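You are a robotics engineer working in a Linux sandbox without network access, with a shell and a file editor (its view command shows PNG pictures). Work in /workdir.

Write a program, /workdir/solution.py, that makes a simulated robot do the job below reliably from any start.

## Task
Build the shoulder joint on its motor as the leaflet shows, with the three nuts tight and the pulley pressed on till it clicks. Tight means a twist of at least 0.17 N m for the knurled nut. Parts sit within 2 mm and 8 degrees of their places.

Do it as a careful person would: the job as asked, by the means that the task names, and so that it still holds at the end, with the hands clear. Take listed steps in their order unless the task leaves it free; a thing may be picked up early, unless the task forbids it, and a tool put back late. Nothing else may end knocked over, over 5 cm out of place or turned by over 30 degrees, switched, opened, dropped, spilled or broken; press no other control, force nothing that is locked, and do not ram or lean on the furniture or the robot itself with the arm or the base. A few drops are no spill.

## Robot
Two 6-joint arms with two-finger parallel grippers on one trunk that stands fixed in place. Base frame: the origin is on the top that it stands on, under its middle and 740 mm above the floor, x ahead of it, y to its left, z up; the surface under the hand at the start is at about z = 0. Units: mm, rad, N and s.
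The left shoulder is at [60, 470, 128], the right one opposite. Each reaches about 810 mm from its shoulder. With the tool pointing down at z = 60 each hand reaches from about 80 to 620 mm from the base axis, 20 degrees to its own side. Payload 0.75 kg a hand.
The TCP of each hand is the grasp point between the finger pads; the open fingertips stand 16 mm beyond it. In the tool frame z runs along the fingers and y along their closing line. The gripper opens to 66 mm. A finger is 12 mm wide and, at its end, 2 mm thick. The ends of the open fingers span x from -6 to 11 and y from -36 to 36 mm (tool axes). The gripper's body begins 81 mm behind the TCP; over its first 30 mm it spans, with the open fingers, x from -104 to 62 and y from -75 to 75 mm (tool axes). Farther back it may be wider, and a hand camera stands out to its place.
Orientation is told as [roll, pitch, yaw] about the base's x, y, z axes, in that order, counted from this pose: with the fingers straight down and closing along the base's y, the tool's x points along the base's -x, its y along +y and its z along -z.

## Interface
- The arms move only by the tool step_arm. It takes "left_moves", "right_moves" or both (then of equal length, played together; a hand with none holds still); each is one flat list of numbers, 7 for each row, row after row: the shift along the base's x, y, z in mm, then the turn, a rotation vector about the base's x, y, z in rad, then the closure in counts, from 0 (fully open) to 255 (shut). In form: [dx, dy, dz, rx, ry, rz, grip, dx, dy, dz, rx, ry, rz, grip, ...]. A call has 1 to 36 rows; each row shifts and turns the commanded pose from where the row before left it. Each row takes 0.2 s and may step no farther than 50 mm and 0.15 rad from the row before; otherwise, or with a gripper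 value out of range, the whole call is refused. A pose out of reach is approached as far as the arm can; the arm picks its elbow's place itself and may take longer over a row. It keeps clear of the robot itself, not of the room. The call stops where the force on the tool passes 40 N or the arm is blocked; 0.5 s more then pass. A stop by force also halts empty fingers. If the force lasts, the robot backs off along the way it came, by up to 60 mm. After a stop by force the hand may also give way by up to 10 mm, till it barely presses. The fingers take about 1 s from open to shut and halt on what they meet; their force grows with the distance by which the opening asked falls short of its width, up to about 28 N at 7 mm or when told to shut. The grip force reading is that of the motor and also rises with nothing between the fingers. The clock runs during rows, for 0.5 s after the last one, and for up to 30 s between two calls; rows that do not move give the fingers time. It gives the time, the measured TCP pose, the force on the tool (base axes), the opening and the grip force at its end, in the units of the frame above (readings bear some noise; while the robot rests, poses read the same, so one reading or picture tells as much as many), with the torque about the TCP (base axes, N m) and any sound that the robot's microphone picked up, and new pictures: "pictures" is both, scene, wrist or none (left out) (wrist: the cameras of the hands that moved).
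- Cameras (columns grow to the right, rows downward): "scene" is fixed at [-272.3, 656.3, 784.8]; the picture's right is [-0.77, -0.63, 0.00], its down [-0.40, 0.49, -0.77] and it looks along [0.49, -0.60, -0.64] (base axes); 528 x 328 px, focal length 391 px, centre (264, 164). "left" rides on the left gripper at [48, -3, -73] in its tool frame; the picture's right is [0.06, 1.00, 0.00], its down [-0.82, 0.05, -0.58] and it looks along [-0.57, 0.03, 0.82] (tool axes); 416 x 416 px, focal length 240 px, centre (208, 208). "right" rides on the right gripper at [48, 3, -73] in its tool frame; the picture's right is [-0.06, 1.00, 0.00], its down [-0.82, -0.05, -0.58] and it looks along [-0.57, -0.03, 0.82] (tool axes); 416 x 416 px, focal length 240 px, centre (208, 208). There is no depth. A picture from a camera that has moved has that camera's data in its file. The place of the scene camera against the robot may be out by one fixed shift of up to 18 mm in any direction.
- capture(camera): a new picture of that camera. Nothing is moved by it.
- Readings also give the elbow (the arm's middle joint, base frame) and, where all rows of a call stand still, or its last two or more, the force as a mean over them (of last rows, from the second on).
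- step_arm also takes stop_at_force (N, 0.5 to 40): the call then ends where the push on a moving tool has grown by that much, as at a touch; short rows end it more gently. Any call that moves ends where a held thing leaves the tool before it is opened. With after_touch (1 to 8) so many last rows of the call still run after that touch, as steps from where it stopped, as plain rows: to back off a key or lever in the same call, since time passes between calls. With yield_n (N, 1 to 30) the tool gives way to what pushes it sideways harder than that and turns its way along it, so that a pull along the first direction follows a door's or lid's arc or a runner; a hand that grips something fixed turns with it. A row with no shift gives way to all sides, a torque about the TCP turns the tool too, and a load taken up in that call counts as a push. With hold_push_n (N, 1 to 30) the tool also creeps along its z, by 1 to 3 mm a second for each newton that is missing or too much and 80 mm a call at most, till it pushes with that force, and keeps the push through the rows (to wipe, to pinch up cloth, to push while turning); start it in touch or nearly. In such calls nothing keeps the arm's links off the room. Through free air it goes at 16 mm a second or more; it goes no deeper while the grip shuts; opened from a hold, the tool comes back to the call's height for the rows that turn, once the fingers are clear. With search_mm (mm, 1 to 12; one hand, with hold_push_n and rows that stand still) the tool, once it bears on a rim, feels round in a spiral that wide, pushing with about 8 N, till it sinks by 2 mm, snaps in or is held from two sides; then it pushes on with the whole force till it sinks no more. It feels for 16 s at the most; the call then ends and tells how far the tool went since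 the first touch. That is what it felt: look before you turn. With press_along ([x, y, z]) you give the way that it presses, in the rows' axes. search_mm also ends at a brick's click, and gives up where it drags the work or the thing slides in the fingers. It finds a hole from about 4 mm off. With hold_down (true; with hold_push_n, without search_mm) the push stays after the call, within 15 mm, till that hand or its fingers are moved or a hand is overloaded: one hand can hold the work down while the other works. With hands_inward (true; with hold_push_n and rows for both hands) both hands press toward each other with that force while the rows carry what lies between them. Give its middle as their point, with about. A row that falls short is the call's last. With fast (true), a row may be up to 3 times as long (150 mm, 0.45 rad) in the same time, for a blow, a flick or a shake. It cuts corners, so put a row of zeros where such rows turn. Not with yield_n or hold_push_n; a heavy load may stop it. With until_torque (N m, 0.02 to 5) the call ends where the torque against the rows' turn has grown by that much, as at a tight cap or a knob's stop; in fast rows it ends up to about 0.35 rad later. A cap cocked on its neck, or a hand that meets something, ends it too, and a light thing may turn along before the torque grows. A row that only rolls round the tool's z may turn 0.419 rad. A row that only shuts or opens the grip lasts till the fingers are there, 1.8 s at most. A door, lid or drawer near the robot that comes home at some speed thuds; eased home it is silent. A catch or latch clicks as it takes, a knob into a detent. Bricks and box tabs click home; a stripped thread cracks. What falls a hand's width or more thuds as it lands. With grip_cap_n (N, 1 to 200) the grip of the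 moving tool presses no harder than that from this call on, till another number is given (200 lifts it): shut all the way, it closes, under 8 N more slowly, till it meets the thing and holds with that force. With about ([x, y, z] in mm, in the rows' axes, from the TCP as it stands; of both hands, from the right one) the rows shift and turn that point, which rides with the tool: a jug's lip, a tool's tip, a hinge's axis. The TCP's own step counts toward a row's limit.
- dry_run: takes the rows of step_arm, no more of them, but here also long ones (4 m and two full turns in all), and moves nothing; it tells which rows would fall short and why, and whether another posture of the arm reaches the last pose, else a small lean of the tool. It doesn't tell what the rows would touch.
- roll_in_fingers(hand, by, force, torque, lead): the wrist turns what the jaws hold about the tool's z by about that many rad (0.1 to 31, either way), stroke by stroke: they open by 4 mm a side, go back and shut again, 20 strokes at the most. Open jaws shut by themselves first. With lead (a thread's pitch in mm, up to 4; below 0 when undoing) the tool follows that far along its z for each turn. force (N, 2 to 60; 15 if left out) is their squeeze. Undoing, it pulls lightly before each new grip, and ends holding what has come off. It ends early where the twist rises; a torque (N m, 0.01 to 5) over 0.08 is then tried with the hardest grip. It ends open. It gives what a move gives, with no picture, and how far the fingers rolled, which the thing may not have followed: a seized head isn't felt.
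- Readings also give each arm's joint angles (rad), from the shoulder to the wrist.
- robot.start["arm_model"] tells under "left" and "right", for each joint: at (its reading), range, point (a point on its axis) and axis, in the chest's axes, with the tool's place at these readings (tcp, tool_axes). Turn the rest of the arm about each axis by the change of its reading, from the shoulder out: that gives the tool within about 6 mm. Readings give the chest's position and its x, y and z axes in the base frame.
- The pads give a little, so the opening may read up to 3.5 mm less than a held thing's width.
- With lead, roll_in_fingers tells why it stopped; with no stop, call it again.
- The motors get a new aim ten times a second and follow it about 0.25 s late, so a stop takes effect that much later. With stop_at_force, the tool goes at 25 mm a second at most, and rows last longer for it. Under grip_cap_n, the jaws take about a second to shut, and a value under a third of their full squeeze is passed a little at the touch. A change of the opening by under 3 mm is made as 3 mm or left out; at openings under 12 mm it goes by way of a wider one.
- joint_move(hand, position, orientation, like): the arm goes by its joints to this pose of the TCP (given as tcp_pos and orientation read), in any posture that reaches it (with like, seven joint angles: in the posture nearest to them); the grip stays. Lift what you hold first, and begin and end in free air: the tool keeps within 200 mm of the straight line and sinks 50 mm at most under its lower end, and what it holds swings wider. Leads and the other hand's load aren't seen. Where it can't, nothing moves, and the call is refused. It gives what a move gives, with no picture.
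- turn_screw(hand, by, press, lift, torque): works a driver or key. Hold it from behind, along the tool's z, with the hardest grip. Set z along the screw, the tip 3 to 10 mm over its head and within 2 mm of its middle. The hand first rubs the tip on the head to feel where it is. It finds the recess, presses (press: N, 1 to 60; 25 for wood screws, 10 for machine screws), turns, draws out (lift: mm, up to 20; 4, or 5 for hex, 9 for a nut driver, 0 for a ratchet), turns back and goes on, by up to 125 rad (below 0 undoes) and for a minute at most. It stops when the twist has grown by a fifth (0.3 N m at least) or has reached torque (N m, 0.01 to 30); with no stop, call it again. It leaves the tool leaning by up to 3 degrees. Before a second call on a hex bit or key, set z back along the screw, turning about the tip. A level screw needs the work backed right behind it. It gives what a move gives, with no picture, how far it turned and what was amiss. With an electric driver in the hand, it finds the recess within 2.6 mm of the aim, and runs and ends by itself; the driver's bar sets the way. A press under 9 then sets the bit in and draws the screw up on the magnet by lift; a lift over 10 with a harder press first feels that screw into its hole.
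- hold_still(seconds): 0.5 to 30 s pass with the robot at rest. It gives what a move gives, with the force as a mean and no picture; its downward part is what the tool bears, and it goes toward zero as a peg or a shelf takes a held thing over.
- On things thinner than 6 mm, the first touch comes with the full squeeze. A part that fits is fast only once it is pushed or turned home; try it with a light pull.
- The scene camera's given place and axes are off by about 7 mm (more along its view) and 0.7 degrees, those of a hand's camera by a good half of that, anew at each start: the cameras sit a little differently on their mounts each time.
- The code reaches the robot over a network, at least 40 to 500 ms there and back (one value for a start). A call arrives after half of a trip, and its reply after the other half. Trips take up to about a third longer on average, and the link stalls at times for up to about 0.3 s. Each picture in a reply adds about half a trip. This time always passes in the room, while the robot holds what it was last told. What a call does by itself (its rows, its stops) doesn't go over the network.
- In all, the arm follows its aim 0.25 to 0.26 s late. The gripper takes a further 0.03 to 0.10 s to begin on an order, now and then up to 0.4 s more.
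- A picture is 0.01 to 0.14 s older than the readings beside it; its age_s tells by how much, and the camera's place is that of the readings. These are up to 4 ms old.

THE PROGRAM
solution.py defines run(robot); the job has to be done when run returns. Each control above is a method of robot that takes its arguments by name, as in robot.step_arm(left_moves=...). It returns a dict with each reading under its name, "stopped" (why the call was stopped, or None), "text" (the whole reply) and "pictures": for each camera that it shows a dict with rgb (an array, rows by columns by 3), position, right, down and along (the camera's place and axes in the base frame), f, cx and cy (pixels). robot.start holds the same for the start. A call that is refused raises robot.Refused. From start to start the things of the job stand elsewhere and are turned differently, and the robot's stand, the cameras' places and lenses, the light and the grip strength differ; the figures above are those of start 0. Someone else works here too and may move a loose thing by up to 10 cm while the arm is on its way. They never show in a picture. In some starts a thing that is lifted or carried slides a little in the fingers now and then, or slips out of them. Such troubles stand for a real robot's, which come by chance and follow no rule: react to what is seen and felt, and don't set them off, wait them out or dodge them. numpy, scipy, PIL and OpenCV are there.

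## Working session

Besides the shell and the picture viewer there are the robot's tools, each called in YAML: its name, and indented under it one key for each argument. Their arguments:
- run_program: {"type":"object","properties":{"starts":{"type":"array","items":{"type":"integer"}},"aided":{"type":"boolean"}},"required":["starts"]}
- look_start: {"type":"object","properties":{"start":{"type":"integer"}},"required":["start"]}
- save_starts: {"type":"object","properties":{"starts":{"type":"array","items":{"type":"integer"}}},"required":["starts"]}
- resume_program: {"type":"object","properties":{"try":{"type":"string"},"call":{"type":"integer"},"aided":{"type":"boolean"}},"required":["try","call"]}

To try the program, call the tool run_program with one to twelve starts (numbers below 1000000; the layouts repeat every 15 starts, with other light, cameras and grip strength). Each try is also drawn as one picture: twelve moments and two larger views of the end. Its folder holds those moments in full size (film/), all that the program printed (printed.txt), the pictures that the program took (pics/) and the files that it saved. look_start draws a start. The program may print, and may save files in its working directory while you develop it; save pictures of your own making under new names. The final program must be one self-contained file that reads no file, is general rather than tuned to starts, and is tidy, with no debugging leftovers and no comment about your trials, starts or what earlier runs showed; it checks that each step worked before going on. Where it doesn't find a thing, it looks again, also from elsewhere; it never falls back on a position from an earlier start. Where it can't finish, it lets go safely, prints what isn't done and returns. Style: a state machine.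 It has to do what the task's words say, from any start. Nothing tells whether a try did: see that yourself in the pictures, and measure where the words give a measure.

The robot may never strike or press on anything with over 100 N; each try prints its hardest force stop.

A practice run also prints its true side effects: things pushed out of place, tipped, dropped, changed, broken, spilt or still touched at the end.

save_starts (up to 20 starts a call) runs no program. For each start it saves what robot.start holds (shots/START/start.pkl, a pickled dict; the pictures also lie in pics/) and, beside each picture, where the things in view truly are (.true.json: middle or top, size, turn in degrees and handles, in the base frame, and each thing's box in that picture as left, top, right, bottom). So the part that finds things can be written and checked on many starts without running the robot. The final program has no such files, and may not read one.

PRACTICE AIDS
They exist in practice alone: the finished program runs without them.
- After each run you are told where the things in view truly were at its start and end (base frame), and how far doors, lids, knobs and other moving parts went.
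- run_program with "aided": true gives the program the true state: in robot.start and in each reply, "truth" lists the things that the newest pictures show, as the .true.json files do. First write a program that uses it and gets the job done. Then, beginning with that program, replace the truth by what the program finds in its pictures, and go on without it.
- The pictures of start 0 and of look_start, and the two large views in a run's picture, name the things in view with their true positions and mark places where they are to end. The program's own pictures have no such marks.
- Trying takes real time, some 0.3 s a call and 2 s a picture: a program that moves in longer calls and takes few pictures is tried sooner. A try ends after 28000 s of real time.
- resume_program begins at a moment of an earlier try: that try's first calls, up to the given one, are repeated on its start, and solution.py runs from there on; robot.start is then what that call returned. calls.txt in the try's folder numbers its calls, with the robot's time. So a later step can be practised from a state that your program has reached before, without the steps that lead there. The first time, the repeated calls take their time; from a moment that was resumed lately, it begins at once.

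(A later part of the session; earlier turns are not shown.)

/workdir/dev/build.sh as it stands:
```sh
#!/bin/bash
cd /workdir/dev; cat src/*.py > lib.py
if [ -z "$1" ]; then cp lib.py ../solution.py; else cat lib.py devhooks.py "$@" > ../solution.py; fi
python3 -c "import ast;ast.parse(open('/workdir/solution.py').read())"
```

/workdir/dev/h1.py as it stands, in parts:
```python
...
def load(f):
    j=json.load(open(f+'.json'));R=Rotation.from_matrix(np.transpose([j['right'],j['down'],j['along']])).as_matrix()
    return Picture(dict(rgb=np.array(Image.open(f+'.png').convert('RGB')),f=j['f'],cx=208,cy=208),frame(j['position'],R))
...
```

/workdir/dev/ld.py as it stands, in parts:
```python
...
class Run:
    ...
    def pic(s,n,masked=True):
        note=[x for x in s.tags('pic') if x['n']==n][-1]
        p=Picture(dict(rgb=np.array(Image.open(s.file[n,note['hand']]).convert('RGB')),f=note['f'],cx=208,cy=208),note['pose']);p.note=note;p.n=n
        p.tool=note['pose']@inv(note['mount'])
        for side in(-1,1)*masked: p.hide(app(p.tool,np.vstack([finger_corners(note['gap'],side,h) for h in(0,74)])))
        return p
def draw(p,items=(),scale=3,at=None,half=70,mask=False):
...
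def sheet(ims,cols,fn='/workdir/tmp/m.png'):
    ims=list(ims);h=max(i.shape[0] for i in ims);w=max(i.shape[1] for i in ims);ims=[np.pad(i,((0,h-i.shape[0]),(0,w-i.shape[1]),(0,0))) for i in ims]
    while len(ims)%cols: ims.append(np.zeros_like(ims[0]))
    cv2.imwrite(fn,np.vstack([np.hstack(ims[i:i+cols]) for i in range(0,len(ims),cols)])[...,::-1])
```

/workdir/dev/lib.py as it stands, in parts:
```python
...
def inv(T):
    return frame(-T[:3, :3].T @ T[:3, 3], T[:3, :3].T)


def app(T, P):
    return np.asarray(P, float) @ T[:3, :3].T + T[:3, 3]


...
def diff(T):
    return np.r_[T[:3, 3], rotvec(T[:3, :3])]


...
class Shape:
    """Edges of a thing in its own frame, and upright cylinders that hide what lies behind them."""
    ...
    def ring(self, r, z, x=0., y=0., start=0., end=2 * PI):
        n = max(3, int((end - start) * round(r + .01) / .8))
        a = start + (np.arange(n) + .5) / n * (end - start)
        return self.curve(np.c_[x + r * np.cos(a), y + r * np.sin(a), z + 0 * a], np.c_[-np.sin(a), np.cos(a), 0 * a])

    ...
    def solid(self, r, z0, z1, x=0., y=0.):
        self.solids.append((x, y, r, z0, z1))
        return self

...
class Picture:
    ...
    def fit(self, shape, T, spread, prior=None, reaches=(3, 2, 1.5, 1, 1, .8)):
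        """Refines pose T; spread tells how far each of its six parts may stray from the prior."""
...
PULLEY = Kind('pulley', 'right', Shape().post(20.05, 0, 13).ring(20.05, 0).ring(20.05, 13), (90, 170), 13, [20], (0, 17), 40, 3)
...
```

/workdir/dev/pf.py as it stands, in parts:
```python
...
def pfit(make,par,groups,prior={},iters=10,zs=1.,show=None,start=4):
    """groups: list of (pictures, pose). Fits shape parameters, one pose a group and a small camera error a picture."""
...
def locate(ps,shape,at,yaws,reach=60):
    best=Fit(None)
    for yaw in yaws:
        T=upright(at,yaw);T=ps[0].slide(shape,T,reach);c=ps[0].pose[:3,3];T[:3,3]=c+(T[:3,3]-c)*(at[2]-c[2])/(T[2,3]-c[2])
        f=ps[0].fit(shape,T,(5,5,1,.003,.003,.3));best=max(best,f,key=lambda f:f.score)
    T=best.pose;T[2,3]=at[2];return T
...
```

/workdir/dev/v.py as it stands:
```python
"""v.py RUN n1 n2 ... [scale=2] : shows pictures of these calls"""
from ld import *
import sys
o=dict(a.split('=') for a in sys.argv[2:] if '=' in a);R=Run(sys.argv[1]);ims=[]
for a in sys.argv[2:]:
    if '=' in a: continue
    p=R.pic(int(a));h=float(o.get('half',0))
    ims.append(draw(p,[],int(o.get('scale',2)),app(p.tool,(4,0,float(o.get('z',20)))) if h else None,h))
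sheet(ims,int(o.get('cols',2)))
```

```bash
cd /workdir/dev; cat ld.py pf.py h2.py; ls ../runs | tail -30; ls ../runs/022_start7; grep -v "says" ../runs/022_start7/trace.txt | cut -c1-260 | tail -130
```

```text
from lib import *
import pickle,glob,json,time
from PIL import Image
np.set_printoptions(precision=2,suppress=True,linewidth=220)
class Run:
    def __init__(s,name):
        s.dir=sorted(glob.glob(f'/workdir/runs/{name}*'))[0];d=pickle.load(open(s.dir+'/log.pkl','rb'));s.log,s.notes=d['log'],d['notes']
        fs=sorted(glob.glob(s.dir+'/pics/*.png'),key=lambda f:int(f.split('/')[-1].split('_')[0]));s.file={}
        for h in('left','right','scene'):
            ns=[l['n'] for l in s.log if h in l['pics']];f=[x for x in fs if x.endswith(h+'.png')]
            if ns: s.file.update({(n,h):x for n,x in zip(ns,f[len(f)-len(ns):])})
    def tags(s,tag,**k): return [n for n in s.notes if n['tag']==tag and all(n.get(a)==b for a,b in k.items())]
    def pic(s,n,masked=True):
        note=[x for x in s.tags('pic') if x['n']==n][-1]
        p=Picture(dict(rgb=np.array(Image.open(s.file[n,note['hand']]).convert('RGB')),f=note['f'],cx=208,cy=208),note['pose']);p.note=note;p.n=n
        p.tool=note['pose']@inv(note['mount'])
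        for side in(-1,1)*masked: p.hide(app(p.tool,np.vstack([finger_corners(note['gap'],side,h) for h in(0,74)])))
        return p
def draw(p,items=(),scale=3,at=None,half=70,mask=False):
    im=np.clip(p.image,0,255).astype(np.uint8)
    if mask: im=np.where(p.hidden[...,None]>0,im//2+np.array([0,0,90],np.uint8),im)
    im=cv2.resize(im,None,fx=scale,fy=scale,interpolation=cv2.INTER_CUBIC)
    for shape,T in items:
        P,uv,n=p.outline(shape,T)
        if len(P)==0: continue
        d,w=p.nearest_edges(uv,n,.8);w=w*np.exp(-(d/.85)**2)
        for q,k in zip(uv,w): im[tuple(np.round((q+.5)*scale-.5).astype(int)[::-1])]=(255*(1-k),255*k,0)
    if at is not None:
        u,v=np.round(p.project(np.array(at,float))*scale).astype(int);h=int(half*scale);im=np.pad(im,((h,h),(h,h),(0,0)));u=int(np.clip(u,0,416*scale));v=int(np.clip(v,0,416*scale));im=im[v:v+2*h,u:u+2*h]
    im=np.ascontiguousarray(im[::-1,::-1]);cv2.putText(im,str(getattr(p,'n','')),(3,14),0,.5,(255,255,0));return im
def sheet(ims,cols,fn='/workdir/tmp/m.png'):
    ims=list(ims);h=max(i.shape[0] for i in ims);w=max(i.shape[1] for i in ims);ims=[np.pad(i,((0,h-i.shape[0]),(0,w-i.shape[1]),(0,0))) for i in ims]
    while len(ims)%cols: ims.append(np.zeros_like(ims[0]))
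    cv2.imwrite(fn,np.vstack([np.hstack(ims[i:i+cols]) for i in range(0,len(ims),cols)])[...,::-1])
from ld import *
def pfit(make,par,groups,prior={},iters=10,zs=1.,show=None,start=4):
    """groups: list of (pictures, pose). Fits shape parameters, one pose a group and a small camera error a picture."""
    keys=list(par);v=np.array([par[k] for k in keys],float);v0=v.copy();K=len(keys)
    poses=[T for _,T in groups];z0=[T[2,3] for T in poses];views=[(g,p) for g,(ps,_) in enumerate(groups) for p in ps];cam=np.zeros((len(views),6))
    for it in range(iters):
        N=K+6*len(groups)+6*len(views);H=np.zeros((N,N));b=np.zeros(N);sc=[]
        for i,k in enumerate(keys): w=1/prior.get(k,3)**2;H[i,i]+=w;b[i]-=w*(v[i]-v0[i])
        for g,T in enumerate(poses):
            sl=slice(K+6*g,K+6*g+6);W=np.diag(1/np.array([20,20,zs,.004,.004,1])**2);H[sl,sl]+=W;b[sl]-=W@diff(inv(upright((*T[:2,3],z0[g]),yaw_of(T)))@T)
        S=make(**dict(zip(keys,v)));Sd=[make(**dict(zip(keys,v+1e-4*e))) for e in np.eye(K)];reach=max(.8,start*.7**it)
        for k,(g,p) in enumerate(views):
            T=poses[g]@bump(cam[k]);P,uv,n=p.outline(S,T);sg=slice(K+6*g,K+6*g+6);sv=slice(K+6*len(groups)+6*k,K+6*len(groups)+6*k+6)
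            W=np.diag(1/np.array([.3,.3,.2,.002,.002,.002])**2);H[sv,sv]+=W;b[sv]-=W@cam[k]
            if len(P)<10: continue
            eye=app(inv(T),p.pose[:3,3]);A0=S.all_edges(eye)[0]
            from scipy.spatial import cKDTree
            j=cKDTree(A0).query(P)[1];d,w=p.nearest_edges(uv,n,reach);sc.append((w*np.exp(-(d/.85)**2)).mean());w=w/(1+(d/(.6*reach))**2)**2
            L=p.leverage(T,P,n);A=np.zeros((len(P),N));A[:,sg]=L;A[:,sv]=L
            for i in range(K):
                A1=Sd[i].all_edges(eye)[0]
                if len(A1)==len(A0): A[:,i]=(L[:,:3]*(A1-A0)[j]).sum(1)/1e-4
            H+=A.T@(A*w[:,None]);b+=A.T@(w*d)
        x=np.linalg.solve(H,b);v+=x[:K];poses=[T@bump(x[K+6*g:K+6*g+6]) for g,T in enumerate(poses)];cam+=x[K+6*len(groups):].reshape(-1,6)
    sd=np.sqrt(np.diag(np.linalg.inv(H)))
    print(', '.join('%s=%.2f(%.2f)'%t for t in zip(keys,v,sd)),'| dz',np.array([T[2,3] for T in poses])-z0,'yaw',np.degrees([yaw_of(T) for T in poses]),'scores',np.array(sc))
    return S,[(p,poses[g]@bump(cam[k])) for k,(g,p) in enumerate(views)]
def locate(ps,shape,at,yaws,reach=60):
    best=Fit(None)
    for yaw in yaws:
        T=upright(at,yaw);T=ps[0].slide(shape,T,reach);c=ps[0].pose[:3,3];T[:3,3]=c+(T[:3,3]-c)*(at[2]-c[2])/(T[2,3]-c[2])
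        f=ps[0].fit(shape,T,(5,5,1,.003,.003,.3));best=max(best,f,key=lambda f:f.score)
    T=best.pose;T[2,3]=at[2];return T
def groups(runs,name,shape,yaws,z):
    G=[]
    for R in runs:
        C=[n for n in R.tags('close') if name in n['name']]
        if C: ps=[R.pic(n['n']) for n in C];G.append((ps,locate(ps,shape,np.r_[C[0]['at'][:2],z],yaws)))
    return G
def tube(r,h,bore,ch=0): return Shape().post(r,0,h-ch).ring(r,0).ring(r,h-ch).ring(bore,h)
def cam(e,r,h,bore,flat,m0,m1,mw,mz):
    a=np.arccos(flat/bore);w=bore*np.sin(a)
    s=Shape().post(r,0,h,e).ring(r,0,e).ring(r,h,e).ring(bore,h,start=-PI/2+a,end=1.5*PI-a)
    s.line((-w,-flat,h),(-mw-.3,-flat,h),2).line((w,-flat,h),(mw+.3,-flat,h),2)
    return s.line((-mw,-m0,h+mz),(-mw,-m1,h+mz),10).line((mw,-m0,h+mz),(mw,-m1,h+mz),10).line((-mw,-m1,h+mz),(mw,-m1,h+mz),3)
def lobes(R,rr,e,n=220):
    t=np.arange(n)*2*PI/n;c=R*np.exp(1j*t)-e*np.exp(6j*t);d=1j*(R*np.exp(1j*t)-6*e*np.exp(6j*t));d/=abs(d);c=c+1j*d*rr
    return np.c_[c.real,c.imag,0*t],np.c_[d.real,d.imag,0*t]
def disc(rr,e,h,bore,rh,hr,ha):
    P,D=lobes(35,rr,e);s=Shape().curve(P+[0,0,h],D).ring(bore,h)
    for k in range(5): x,y,_=polar(rh,ha+k*2*PI/5);s.ring(hr,h,x,y)
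    return s
def hub(rf,z0,z1,rs,z2,rt,z3,c2,c3,rp,pr,pz):
    s=Shape().post(rf,z0,z1).ring(rf,z0).ring(rf,z1).post(rs,z1,z2-c2).ring(rs,z1).ring(rs-c2,z2).post(rt,z2,z3-c3).ring(rt,z2).ring(rt-c3,z3)
    for k in range(5): x,y,_=polar(rp,k*2*PI/5);s.post(pr,pz,z0,x,y).ring(pr,pz,x,y)
    return s
from pf import *
R=Run('019_start7')
def nut(r,h,bore,z0): return Shape().post(r,z0,h).ring(r,z0).ring(r,h).ring(bore,h)
G=[]
for ns,at in(((170,172),(310.1,231.9)),((207,209),(205.3,157)),((239,241),(296.4,338))):
    ps=[R.pic(n) for n in ns];G.append((ps,locate(ps,nut(12.2,14,3.2,5),np.r_[at,-.3],[0],12)))
S,V=pfit(nut,dict(r=12.2,h=14,bore=3.2,z0=5),G,zs=.3,start=2)
# on the stud
for n,k in((204,0),(236,1)):
    p=R.pic(n);M=pickle.loads(pickle.load(open(R.dir+'/log.pkl','rb'))['states'][168,'choose'])['arms']['left']['motor'][1]
    sh=motor_shape()
    for s in STEPS[11:16]: sh.add(s.kind.shape,s.seat)
    M=p.fit(sh,M,(2,2,.7,.004,.004,.02)).pose
    f=max((p.fit(S,M@upright(STUDS[k]+(0,0,z)),(.3,.3,5,.01,.01,.001)) for z in(34,36,38,40)),key=lambda f:f.score);print(f.score,diff(inv(M@upright(STUDS[k]))@f.pose));V.append((p,f.pose))
sheet([draw(p,[(S,T)],5,app(T,(0,0,6)),50) for p,T in V],4)
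005_start8
006_start1
006_start4
006_start8
007_start0
007_start4
007_start8
008_start8
009_start8
010_start8
011_start0
011_start7
012_start0
013_start0
014_start0
015_start0
016_start0
017_start0
018_start11
018_start2
018_start9
019_start0
019_start11
019_start2
019_start4
019_start7
019_start9
020_start7
021_start7
022_start7
calls.txt
film
film.png
log.pkl
pics
printed.txt
solution.py
trace.txt
168 CHOOSE nut t=0
168 PLAN_GRIP nut t=0
  169 choose kind=nut cost=7.79 at=[296.46 337.25 -0.17] roll=-0.36 lean=0.00
169 APPROACH nut t=0
  170 refit score=0.75 cnt=166 d=[-0.75 0.55 0.08 -0.00 0.00 -0.00] z=-0.09 paint=True
170 TAKE nut t=355.6
  172 refit score=0.73 cnt=168 d=[-0.34 -0.05 0.08 -0.00 0.01 -0.00] z=-0.01 paint=True
  175 take gap=23.70 force=28.80 off=[-0.03 -0.55 -0.40]
  176 held score=0.58 cnt=113 d=[-0.16 0.11 -0.08 0.10 0.19 -0.00] gap=23.70
176 CARRY nut t=364.7
  177 held score=0.83 cnt=113 d=[0.02 -0.05 -0.35 -0.20 0.41 -0.00] gap=23.70
  177 motor score=0.80 cnt=639 d=[-0.26 1.02 -0.21 -0.31 -0.14 0.14]
177 ALIGN nut t=370.7
  178 held score=0.78 cnt=113 d=[-0.11 -0.03 0.09 -0.15 0.11 0.00] gap=23.70
  178 motor score=0.80 cnt=512 d=[-0.45 0.72 -0.04 -0.33 -0.11 0.22]
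  186 hover off=[-0.35 -0.38 1.68]
186 INSERT nut t=381.1
  187 sink off=[0.22 -0.41 -0.54] z=39.06 Fz=-0.10
187 TIGHTEN nut t=382.5
  188 start off=[0.13 -0.96 6.56] F=[-2.6, 9.5, -3.3] Tz=-0.01 gap=23.70 gf=28.90 q6=-0.02 t=383.50 motor=[([188.0, 16.0, 43.0], -83.0)]
  189 stroke twist=0.10 off=[1.14 -0.23 4.93] F=[-1.8, 3.7, -4.5] Tz=0.14 gap=23.70 gf=29.00 q6=-2.44 t=385.70 motor=[([188.0, 16.0, 43.0], -83.0)]
  192 back off=[1.83 -2.86 4.65] F=[1.2, -5.4, -1.0] Tz=-0.10 gap=41.70 gf=0.10 q6=2.34 t=391.00 motor=[([188.0, 16.0, 43.0], -83.0)]
  192 motor score=0.72 cnt=937 d=[0.21 0.46 -0.09 -0.24 -0.07 0.04]
  192 check score=0.67 cnt=168 d=[0.22 -0.18 4.63 -0.65 1.00 -0.00] paint=True
  197 gripped off=[0.83 -0.65 1.23] F=[-1.3, 3.8, 0.6] Tz=0.07 gap=23.40 gf=28.90 q6=2.35 t=396.40 motor=[([188.0, 16.0, 43.0], -83.0)]
  198 stroke twist=0.15 off=[0.99 -0.10 0.81] F=[2.2, -10.5, 2.5] Tz=0.14 gap=23.40 gf=28.60 q6=-2.44 t=399.60 motor=[([188.0, 16.0, 43.0], -83.0)]
  201 back off=[0.74 -2.68 0.41] F=[-0.3, 2.2, -1.8] Tz=-0.09 gap=41.40 gf=0.00 q6=2.34 t=404.90 motor=[([188.0, 16.0, 43.0], -83.0)]
  201 motor score=0.73 cnt=908 d=[0.32 0.30 -0.06 -0.21 -0.06 0.09]
  201 check score=0.69 cnt=168 d=[0.30 -0.24 3.91 -0.51 0.88 -0.00] paint=True
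  205 gripped off=[2.55 -1.70 0.67] F=[-1.2, 4.0, 0.4] Tz=0.14 gap=23.10 gf=28.80 q6=2.34 t=409.10 motor=[([188.0, 16.0, 43.0], -83.0)]
  206 stroke twist=0.08 off=[1.98 1.45 0.56] F=[2.9, -12.7, 3.2] Tz=0.14 gap=23.10 gf=28.90 q6=-2.44 t=412.30 motor=[([188.0, 16.0, 43.0], -83.0)]
  209 back off=[2.82 -0.59 1.07] F=[2.5, -9.1, 0.9] Tz=-0.10 gap=41.10 gf=0.20 q6=2.34 t=417.90 motor=[([188.0, 16.0, 43.0], -83.0)]
  209 motor score=0.75 cnt=909 d=[0.48 0.48 0.03 -0.15 -0.15 0.01]
  209 check score=0.71 cnt=168 d=[0.62 -0.30 3.62 -0.48 0.39 -0.00] paint=True
  212 gripped off=[1.61 -1.02 1.58] F=[-1.2, 3.6, -0.7] Tz=0.05 gap=23.40 gf=29.20 q6=2.34 t=421.30 motor=[([188.0, 16.0, 43.0], -83.0)]
  213 stroke twist=0.11 off=[1.55 0.38 1.15] F=[1.5, -10.0, 1.6] Tz=0.13 gap=23.10 gf=29.00 q6=-2.44 t=424.50 motor=[([188.0, 16.0, 43.0], -83.0)]
  216 back off=[2.40 -1.82 2.28] F=[1.9, -8.3, 1.1] Tz=-0.10 gap=41.10 gf=0.10 q6=2.35 t=429.70 motor=[([188.0, 16.0, 43.0], -83.0)]
  216 motor score=0.73 cnt=912 d=[0.35 0.35 -0.02 -0.19 -0.11 0.08]
  216 check score=0.72 cnt=169 d=[0.63 -0.32 2.94 -0.84 0.38 -0.00] paint=True
  221 gripped off=[3.34 -2.27 1.80] F=[-0.6, 0.3, -0.2] Tz=0.02 gap=23.40 gf=28.90 q6=2.35 t=435.10 motor=[([188.0, 16.0, 43.0], -83.0)]
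  222 stroke twist=0.10 off=[2.91 1.78 1.19] F=[2.6, -7.8, -0.1] Tz=0.17 gap=23.10 gf=28.60 q6=-2.45 t=438.40 motor=[([188.0, 16.0, 43.0], -83.0)]
  225 back off=[4.27 -0.68 4.13] F=[2.8, -6.8, 1.3] Tz=-0.08 gap=41.10 gf=0.00 q6=2.35 t=443.60 motor=[([188.0, 16.0, 43.0], -83.0)]
  225 motor score=0.73 cnt=925 d=[0.40 0.42 0.05 -0.18 -0.14 0.14]
  225 check score=0.69 cnt=168 d=[0.48 -0.30 2.01 -0.68 0.40 -0.00] paint=True
  231 gripped off=[2.34 -1.82 0.80] F=[0.6, -3.9, -0.3] Tz=0.02 gap=23.40 gf=29.30 q6=2.35 t=450.00 motor=[([188.0, 16.0, 43.0], -83.0)]
  232 stroke twist=0.06 off=[2.26 1.09 0.57] F=[3.2, -9.2, 1.8] Tz=0.11 gap=23.10 gf=29.00 q6=-2.45 t=453.40 motor=[([188.0, 16.0, 43.0], -83.0)]
  235 back off=[1.63 -1.14 0.79] F=[-1.8, 4.2, -0.8] Tz=-0.09 gap=41.10 gf=0.00 q6=2.33 t=458.70 motor=[([188.0, 16.0, 43.0], -83.0)]
  235 motor score=0.74 cnt=904 d=[0.35 0.46 0.22 -0.21 -0.09 0.02]
  235 check score=0.69 cnt=168 d=[0.38 -0.07 0.87 -0.05 0.23 -0.00] paint=True
  237 gripped off=[1.77 -1.08 0.80] F=[0.6, -0.5, 0.1] Tz=0.02 gap=23.70 gf=29.00 q6=2.33 t=460.90 motor=[([188.0, 16.0, 43.0], -83.0)]
  238 stroke twist=0.12 off=[1.63 0.48 0.66] F=[-1.4, 6.2, 0.4] Tz=0.16 gap=23.10 gf=29.10 q6=-2.45 t=464.10 motor=[([188.0, 16.0, 43.0], -83.0)]
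  241 back off=[2.04 -1.67 0.70] F=[2.0, -9.9, 1.5] Tz=-0.09 gap=41.10 gf=0.10 q6=2.33 t=469.50 motor=[([188.0, 16.0, 43.0], -83.0)]
  241 motor score=0.73 cnt=906 d=[0.29 0.42 0.10 -0.23 -0.13 0.05]
  241 check score=0.69 cnt=168 d=[0.41 0.02 0.12 -0.08 0.20 -0.00] paint=True
  243 gripped off=[2.30 -1.74 -0.28] F=[0.9, -7.0, -0.1] Tz=0.11 gap=23.40 gf=29.20 q6=2.34 t=471.90 motor=[([188.0, 16.0, 43.0], -83.0)]
  245 stroke twist=0.12 off=[0.58 1.37 -0.45] F=[1.0, -4.3, -0.4] Tz=0.14 gap=23.10 gf=29.10 q6=-1.65 t=484.50 motor=[([188.0, 16.0, 43.0], -83.0)]
  248 back off=[2.44 -0.75 -0.70] F=[-0.1, 0.8, 0.2] Tz=-0.10 gap=41.10 gf=0.10 q6=2.33 t=489.50 motor=[([188.0, 16.0, 43.0], -83.0)]
  248 motor score=0.74 cnt=897 d=[0.34 0.47 -0.12 -0.18 -0.13 0.04]
  248 check score=0.68 cnt=168 d=[0.34 -0.02 -0.48 -0.06 0.22 -0.00] paint=True
  251 gripped off=[2.30 -1.46 1.52] F=[-1.0, 4.7, -0.3] Tz=0.02 gap=24.00 gf=29.20 q6=2.33 t=492.90 motor=[([188.0, 16.0, 43.0], -83.0)]
  253 stroke twist=0.11 off=[0.76 0.87 1.06] F=[0.7, -4.4, 0.7] Tz=0.20 gap=24.00 gf=29.30 q6=-1.65 t=507.90 motor=[([188.0, 16.0, 43.0], -83.0)]
  256 back off=[1.87 -1.17 -0.60] F=[2.4, -9.2, 2.1] Tz=-0.11 gap=42.00 gf=0.00 q6=2.33 t=512.80 motor=[([188.0, 16.0, 43.0], -83.0)]
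  256 motor score=0.73 cnt=909 d=[0.23 0.46 0.36 -0.23 -0.09 -0.02]
  256 check score=0.69 cnt=168 d=[0.36 -0.05 -1.11 -0.05 0.21 -0.00] paint=True
  259 gripped off=[2.17 -1.32 1.43] F=[-2.5, 6.0, 0.3] Tz=0.04 gap=23.40 gf=29.50 q6=2.33 t=516.20 motor=[([188.0, 16.0, 43.0], -83.0)]
  260 stop off=[3.04 -2.20 1.55] F=[1.8, -5.9, 2.8] Tz=-0.32 gap=23.40 gf=29.00 q6=2.27 t=517.20 motor=[([188.0, 16.0, 43.0], -83.0)]
  261 seen off=[3.01 -2.17 1.54] F=[2.6, -7.3, 2.8] Tz=-0.18 gap=23.10 gf=29.30 q6=2.27 t=518.00 motor=[([188.0, 16.0, 43.0], -83.0)]
  262 slow twist=0.21 off=[3.01 -2.17 1.54] F=[1.3, -4.9, 2.4] Tz=0.17 gap=23.10 gf=29.00 q6=2.27 t=519.10 motor=[([188.0, 16.0, 43.0], -83.0)]
  263 slow twist=0.19 off=[3.09 -2.31 1.54] F=[2.4, -9.9, 3.4] Tz=0.26 gap=23.10 gf=28.80 q6=2.25 t=520.10 motor=[([188.0, 16.0, 43.0], -83.0)]
  264 slow twist=0.26 off=[3.10 -2.32 1.54] F=[0.6, -3.0, -0.2] Tz=0.26 gap=23.10 gf=28.90 q6=2.25 t=521.20 motor=[([188.0, 16.0, 43.0], -83.0)]
  265 slow twist=0.22 off=[3.12 -2.33 1.55] F=[-3.0, 9.9, 0.2] Tz=0.31 gap=23.10 gf=28.90 q6=2.23 t=522.20 motor=[([188.0, 16.0, 43.0], -83.0)]
  266 slow twist=0.20 off=[2.96 -2.38 1.55] F=[-3.1, 9.6, 0.8] Tz=0.26 gap=23.40 gf=29.00 q6=2.21 t=523.20 motor=[([188.0, 16.0, 43.0], -83.0)]
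  267 slow twist=0.15 off=[3.06 -2.41 1.55] F=[0.5, -3.6, 2.6] Tz=0.28 gap=23.40 gf=29.30 q6=2.19 t=524.20 motor=[([188.0, 16.0, 43.0], -83.0)]
  268 slow twist=0.25 off=[3.05 -2.41 1.55] F=[-1.9, 3.2, -0.2] Tz=0.27 gap=23.40 gf=29.20 q6=2.19 t=525.40 motor=[([188.0, 16.0, 43.0], -83.0)]
  269 slow twist=0.28 off=[3.05 -2.50 1.55] F=[1.5, -5.1, 1.5] Tz=0.32 gap=23.40 gf=29.20 q6=2.17 t=526.40 motor=[([188.0, 16.0, 43.0], -83.0)]
  270 slow twist=0.21 off=[3.13 -2.56 1.55] F=[2.2, -8.3, 4.0] Tz=0.37 gap=23.40 gf=29.70 q6=2.15 t=527.40 motor=[([188.0, 16.0, 43.0], -83.0)]
  271 slow twist=0.20 off=[2.99 -2.55 1.55] F=[-2.4, 6.5, -0.2] Tz=0.36 gap=23.40 gf=29.30 q6=2.14 t=528.50 motor=[([188.0, 16.0, 43.0], -83.0)]
  272 slow twist=0.15 off=[2.96 -2.71 1.55] F=[2.2, -7.2, 3.7] Tz=0.29 gap=23.40 gf=29.70 q6=2.12 t=529.50 motor=[([188.0, 16.0, 43.0], -83.0)]
  273 slow twist=0.26 off=[2.99 -2.74 1.56] F=[0.7, -4.9, 1.9] Tz=0.29 gap=23.40 gf=28.60 q6=2.11 t=530.50 motor=[([188.0, 16.0, 43.0], -83.0)]
  274 slow twist=0.21 off=[3.05 -2.85 1.56] F=[0.5, -6.8, 1.7] Tz=0.37 gap=23.40 gf=28.80 q6=2.09 t=531.50 motor=[([188.0, 16.0, 43.0], -83.0)]
  275 slow twist=0.22 off=[3.12 -2.97 1.55] F=[-1.4, 2.2, 0.3] Tz=0.32 gap=23.40 gf=29.70 q6=2.08 t=532.50 motor=[([188.0, 16.0, 43.0], -83.0)]
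  276 slow twist=0.25 off=[3.10 -2.98 1.55] F=[0.8, -3.9, 1.6] Tz=0.27 gap=23.40 gf=29.90 q6=2.07 t=533.50 motor=[([188.0, 16.0, 43.0], -83.0)]
  277 slow twist=0.25 off=[3.29 -3.09 1.45] F=[-3.8, 7.5, 0.1] Tz=0.33 gap=23.40 gf=29.20 q6=2.05 t=534.60 motor=[([188.0, 16.0, 43.0], -83.0)]
  278 slow twist=0.23 off=[3.27 -3.15 1.56] F=[-3.5, 9.3, -0.5] Tz=0.32 gap=23.40 gf=28.80 q6=2.03 t=535.60 motor=[([188.0, 16.0, 43.0], -83.0)]
  279 slow twist=0.18 off=[3.35 -3.30 1.56] F=[0.9, -6.7, 3.5] Tz=0.31 gap=23.70 gf=29.20 q6=2.01 t=536.60 motor=[([188.0, 16.0, 43.0], -83.0)]
  280 slow twist=0.17 off=[3.37 -3.54 1.55] F=[-1.5, -0.3, 0.1] Tz=0.33 gap=23.70 gf=29.30 q6=2.00 t=537.70 motor=[([188.0, 16.0, 43.0], -83.0)]
  281 slow twist=0.23 off=[3.36 -3.54 1.55] F=[-0.9, -0.6, 0.4] Tz=0.36 gap=23.70 gf=28.90 q6=1.99 t=538.70 motor=[([188.0, 16.0, 43.0], -83.0)]
  282 slow twist=0.21 off=[3.46 -3.77 1.56] F=[-0.7, -0.8, 1.1] Tz=0.28 gap=23.70 gf=29.20 q6=1.97 t=539.70 motor=[([188.0, 16.0, 43.0], -83.0)]
  283 slow twist=0.20 off=[3.33 -3.77 1.76] F=[-0.8, -0.5, 0.3] Tz=0.31 gap=23.70 gf=28.80 q6=1.95 t=540.80 motor=[([188.0, 16.0, 43.0], -83.0)]
  284 slow twist=0.11 off=[3.30 -4.10 1.75] F=[-3.8, 10.8, -0.1] Tz=0.09 gap=23.40 gf=29.30 q6=1.93 t=541.80 motor=[([188.0, 16.0, 43.0], -83.0)]
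  285 slow twist=0.04 off=[3.65 -4.62 1.65] F=[3.2, -10.0, 5.4] Tz=0.08 gap=23.40 gf=28.90 q6=1.91 t=542.80 motor=[([188.0, 16.0, 43.0], -83.0)]
  286 unwind twist=0.05 off=[3.67 -4.64 1.66] F=[1.9, -6.5, 2.9] Tz=-0.11 gap=23.40 gf=28.80 q6=1.91 t=543.90 motor=[([188.0, 16.0, 43.0], -83.0)]
  287 unwind twist=0.01 off=[3.81 -4.71 1.66] F=[2.7, -10.9, 5.2] Tz=-0.18 gap=23.40 gf=28.60 q6=1.92 t=544.90 motor=[([188.0, 16.0, 43.0], -83.0)]
  288 unwind twist=0.06 off=[3.82 -4.70 1.66] F=[0.5, -5.4, 0.5] Tz=-0.21 gap=23.10 gf=28.80 q6=1.93 t=545.90 motor=[([188.0, 16.0, 43.0], -83.0)]
  289 until off=[3.44 -8.48 1.98] F=[-1.8, 1.0, 0.0] Tz=0.21 gap=22.20 gf=29.00 q6=1.65 t=553.50 motor=[([188.0, 16.0, 43.0], -83.0)]
  293 relocate score=0.71
293 NEXT_PART pulley t=561.8
294 CHOOSE pulley t=568.1
294 PLAN_GRIP pulley t=568.1
  295 choose kind=pulley cost=61.28 at=[349.98 -314.50 -0.33] roll=2.12 lean=0.00
295 APPROACH pulley t=568.1
  296 refit score=0.79 cnt=227 d=[-0.23 -0.92 -0.22 -0.01 -0.02 0.00] z=-0.56 paint=True
296 TAKE pulley t=576.0
  298 refit score=0.70 cnt=231 d=[0.07 -0.14 -0.30 -0.00 0.00 -0.00] z=-0.86 paint=True
  303 take gap=38.10 force=29.20 off=[0.20 -0.46 0.36]
  304 held score=0.75 cnt=179 d=[0.57 -0.14 -0.60 -0.61 -1.54 -0.00] gap=38.10
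304 CARRY pulley t=587.2
  305 held score=0.70 cnt=177 d=[-0.03 -0.02 -0.18 0.42 -1.85 -0.00] gap=38.10
  305 motor score=0.68 cnt=845 d=[0.28 0.35 0.15 -0.08 -0.29 -0.18]
305 ALIGN pulley t=593.7
  306 held score=0.77 cnt=177 d=[0.32 0.08 -0.45 0.43 -0.89 0.00] gap=38.10
  306 motor score=0.68 cnt=848 d=[0.05 0.48 0.17 -0.17 -0.24 -0.08]
  314 hover off=[0.28 -0.18 2.98]
314 INSERT pulley t=603.5
  315 sink off=[-0.59 0.21 0.68] z=56.18 Fz=-1.80
315 PRESS pulley t=604.9
  316 before off=[-0.69 0.22 8.08] F=[-3.4, -11.5, -2.1] Tz=-0.12 gap=38.10 gf=29.30 q6=0.02 t=605.70 motor=[([188.0, 16.0, 43.0], -83.0)]
  317 push force=3 tilt=5.69 mean=[-0.92, -2.39, 1.43] off=[-1.00 0.13 4.77] F=[-1.0, -2.9, 1.1] Tz=-0.01 gap=38.10 gf=29.40 q6=0.02 t=607.80 motor=[([188.0, 16.0, 43.0], -83.0)]
  318 push force=6 tilt=5.75 mean=[1.07, 1.4, 9.12] off=[-1.24 0.46 1.47] F=[0.7, 1.8, 9.1] Tz=0.03 gap=38.10 gf=28.70 q6=0.02 t=609.90 motor=[([188.0, 16.0, 43.0], -83.0)]
  319 push force=10 tilt=5.75 mean=[-0.52, -1.27, 13.76] off=[-1.16 0.25 0.47] F=[0.0, -0.5, 13.7] Tz=-0.01 gap=38.10 gf=28.90 q6=0.02 t=611.90 motor=[([188.0, 16.0, 43.0], -83.0)]
  320 push force=14 tilt=5.57 mean=[-0.94, -4.16, 20.21] off=[-1.52 0.21 -0.43] F=[-1.1, -3.8, 20.7] Tz=-0.04 gap=38.10 gf=28.60 q6=0.02 t=614.00 motor=[([188.0, 16.0, 43.0], -83.0)]
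  321 push force=18 tilt=5.57 mean=[-2.4, -8.7, 26.18] off=[-1.34 0.08 -0.53] F=[-3.1, -8.8, 26.0] Tz=0.04 gap=38.10 gf=29.00 q6=0.02 t=616.10 motor=[([188.0, 16.0, 43.0], -83.0)]
  322 push force=22 tilt=5.57 mean=[-2.47, -9.48, 30.36] off=[-1.54 0.11 -0.63] F=[-2.8, -9.6, 30.1] Tz=0.00 gap=38.10 gf=29.00 q6=0.02 t=618.30 motor=[([188.0, 16.0, 43.0], -83.0)]
  323 push force=26 tilt=5.97 mean=[-0.14, -0.98, 22.02] off=[-5.00 1.65 -18.13] F=[1.5, 1.5, 22.4] Tz=-0.03 gap=35.10 gf=29.00 q6=0.02 t=620.90 motor=[([188.0, 16.0, 43.0], -83.0)]
  324 TROUBLE why=the right arm stopped short (stopped in row 6 (right hand): the force on the tool passed its limit at 47 N (the readings are from after the stop); the commanded pose is now the measured one)
324 GIVE_UP pulley t=622.7
329 FINISH pulley t=635.9
330 REPORT pulley t=641.8
```

```bash
cd /workdir; ls; ls start0/pics shots 2>/dev/null | head -40; cat runs/022_start7/printed.txt | tail -40
```

```text
dev
pics
runs
shots
solution.py
start0
tmp
shots:
0
1
10
11
12
13
14
2
3
4
5
6
7
8
9

start0/pics:
000_left.json
000_left.png
000_right.json
000_right.png
000_scene.json
000_scene.png
press: the right arm stopped short (stopped in row 6 (right hand): the force on the tool passed its limit at 47 N (the readings are from after the stop); the commanded pose is now the measured one)
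Not done: pulley
done 6 real 673
```

View /workdir/runs/022_start7/film.png

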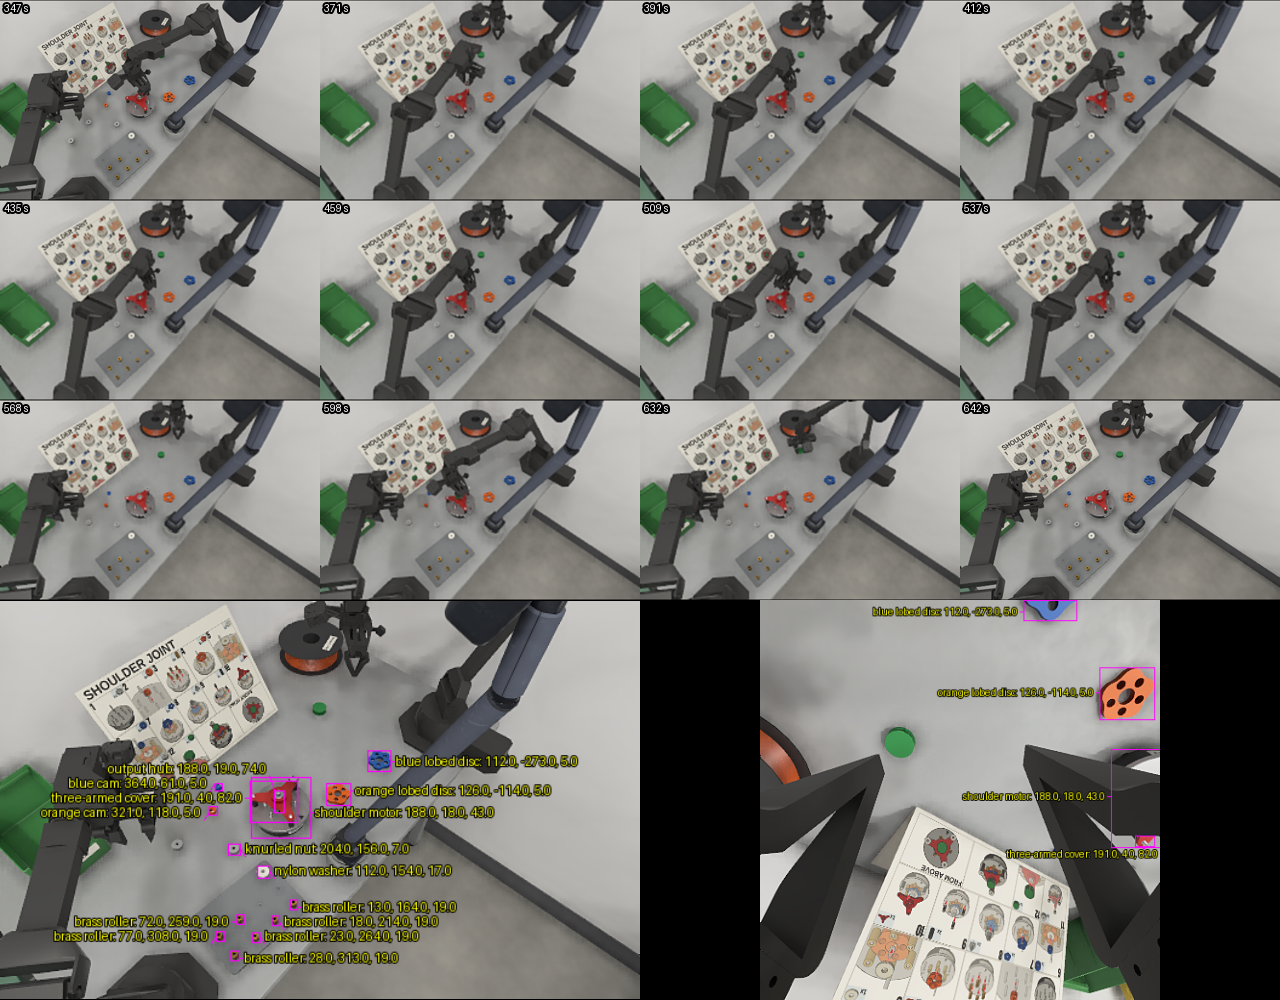

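```bash
cd /workdir/dev; python3 v.py 022_start7 296 298 304 306 scale=4 half=75 cols=2 z=20 && python3 -c "
from PIL import Image; print(Image.open('/workdir/tmp/m.png').size)"
```

```text
(1200, 1200)
```

View /workdir/tmp/m.png

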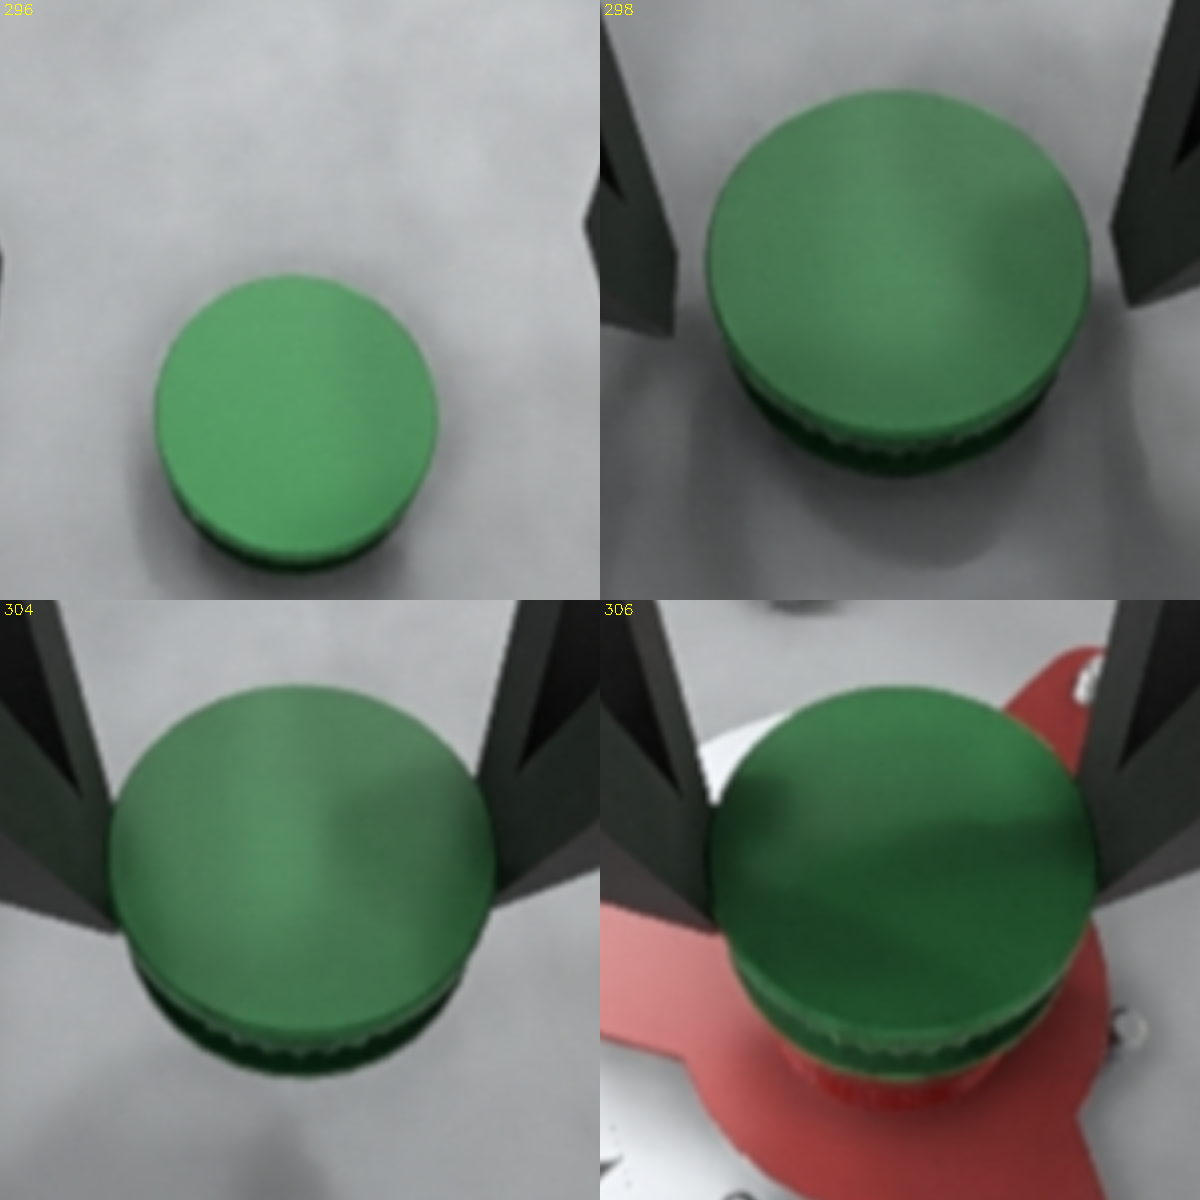

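```bash
cd /workdir/dev; ./build.sh >/dev/null; cat > h3.py <<'E'
from pf import *
R=Run('022_start7')
def pul(r,h,r0,z0,ft): return Shape().solid(r,h-ft,h).solid(r-2,0,h).ring(r0,z0).ring(r,h).ring(r,h-ft)
def pul2(r,h,r0): return Shape().solid(r,h-1,h).solid(r-2,0,h).solid(r0,0,1).ring(r0,0).ring(r,h)
ps=[R.pic(n) for n in (296,298)]
T=locate(ps,PULLEY.shape,np.r_[350,-314.5,-.3],[0],12)
G=[(ps,T)]
S,V=pfit(pul2,dict(r=20,h=13,r0=20),G,zs=.3,start=2)
st=pickle.load(open(R.dir+'/log.pkl','rb'))['states']
grip=pickle.loads(st[296,'take'])['job']['grip'][1]
for name,sh in (('old',PULLEY.shape),('new',S)):
  for n in (304,305,306,316,317,318,319,320):
    try: p=R.pic(n)
    except Exception as e: continue
    T0=p.tool@grip
    f=p.fit(sh,T0,(1,1,.8,.03,.03,.001));f=p.fit(sh,f.pose,(1,1,.8,.03,.03,.001));d=diff(inv(T0)@f.pose);d[3:]*=57.3
    print(name,n,round(f.score,2),d)
    if name=='new' and n in(304,306,318,320): V.append((p,f.pose))
sheet([draw(p,[(S,T)],4,app(T,(0,0,6)),65) for p,T in V],3)
E
python3 h3.py
```

```text
r=19.77(0.11), h=12.81(0.50), r0=20.18(0.17) | dz [-0.05] yaw [-0.] scores [0.82 0.76]
old 304 0.83 [ 0.54 -0.19 -1.15 -1.11 -3.08 -0.  ]
old 305 0.81 [ 0.25 -0.11 -0.98  0.88  2.22 -0.  ]
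old 306 0.75 [ 0.55 -0.12 -1.41 -0.17 -3.48  0.  ]
old 316 0.79 [ 0.61 -0.15 -1.52 -0.28 -3.66  0.  ]
old 317 0.77 [ 0.56 -0.19 -1.44 -0.37 -3.48  0.  ]
old 318 0.75 [ 0.53 -0.21 -1.39 -0.44 -3.44 -0.  ]
old 319 0.76 [ 0.54 -0.21 -1.36 -0.4  -3.48  0.  ]
old 320 0.8 [ 0.72 -0.22 -0.93 -0.48 -4.9   0.  ]
new 304 0.84 [ 0.21 -0.09 -0.16  0.27  1.33  0.  ]
new 305 0.79 [ 0.47 -0.12 -0.7   0.13  0.92  0.  ]
new 306 0.8 [ 0.5  -0.13 -0.78  0.15  0.84  0.  ]
new 316 0.77 [ 0.42 -0.18 -0.72 -0.26  0.99  0.  ]
new 317 0.77 [ 0.4  -0.19 -0.69 -0.02  0.96  0.  ]
new 318 0.76 [ 0.32 -0.21 -0.57 -0.03  1.1   0.  ]
new 319 0.75 [ 0.22 -0.23 -0.39  0.44  0.99 -0.  ]
new 320 0.74 [ 0.56 -0.22 -0.21  0.65 -1.33  0.  ]
```

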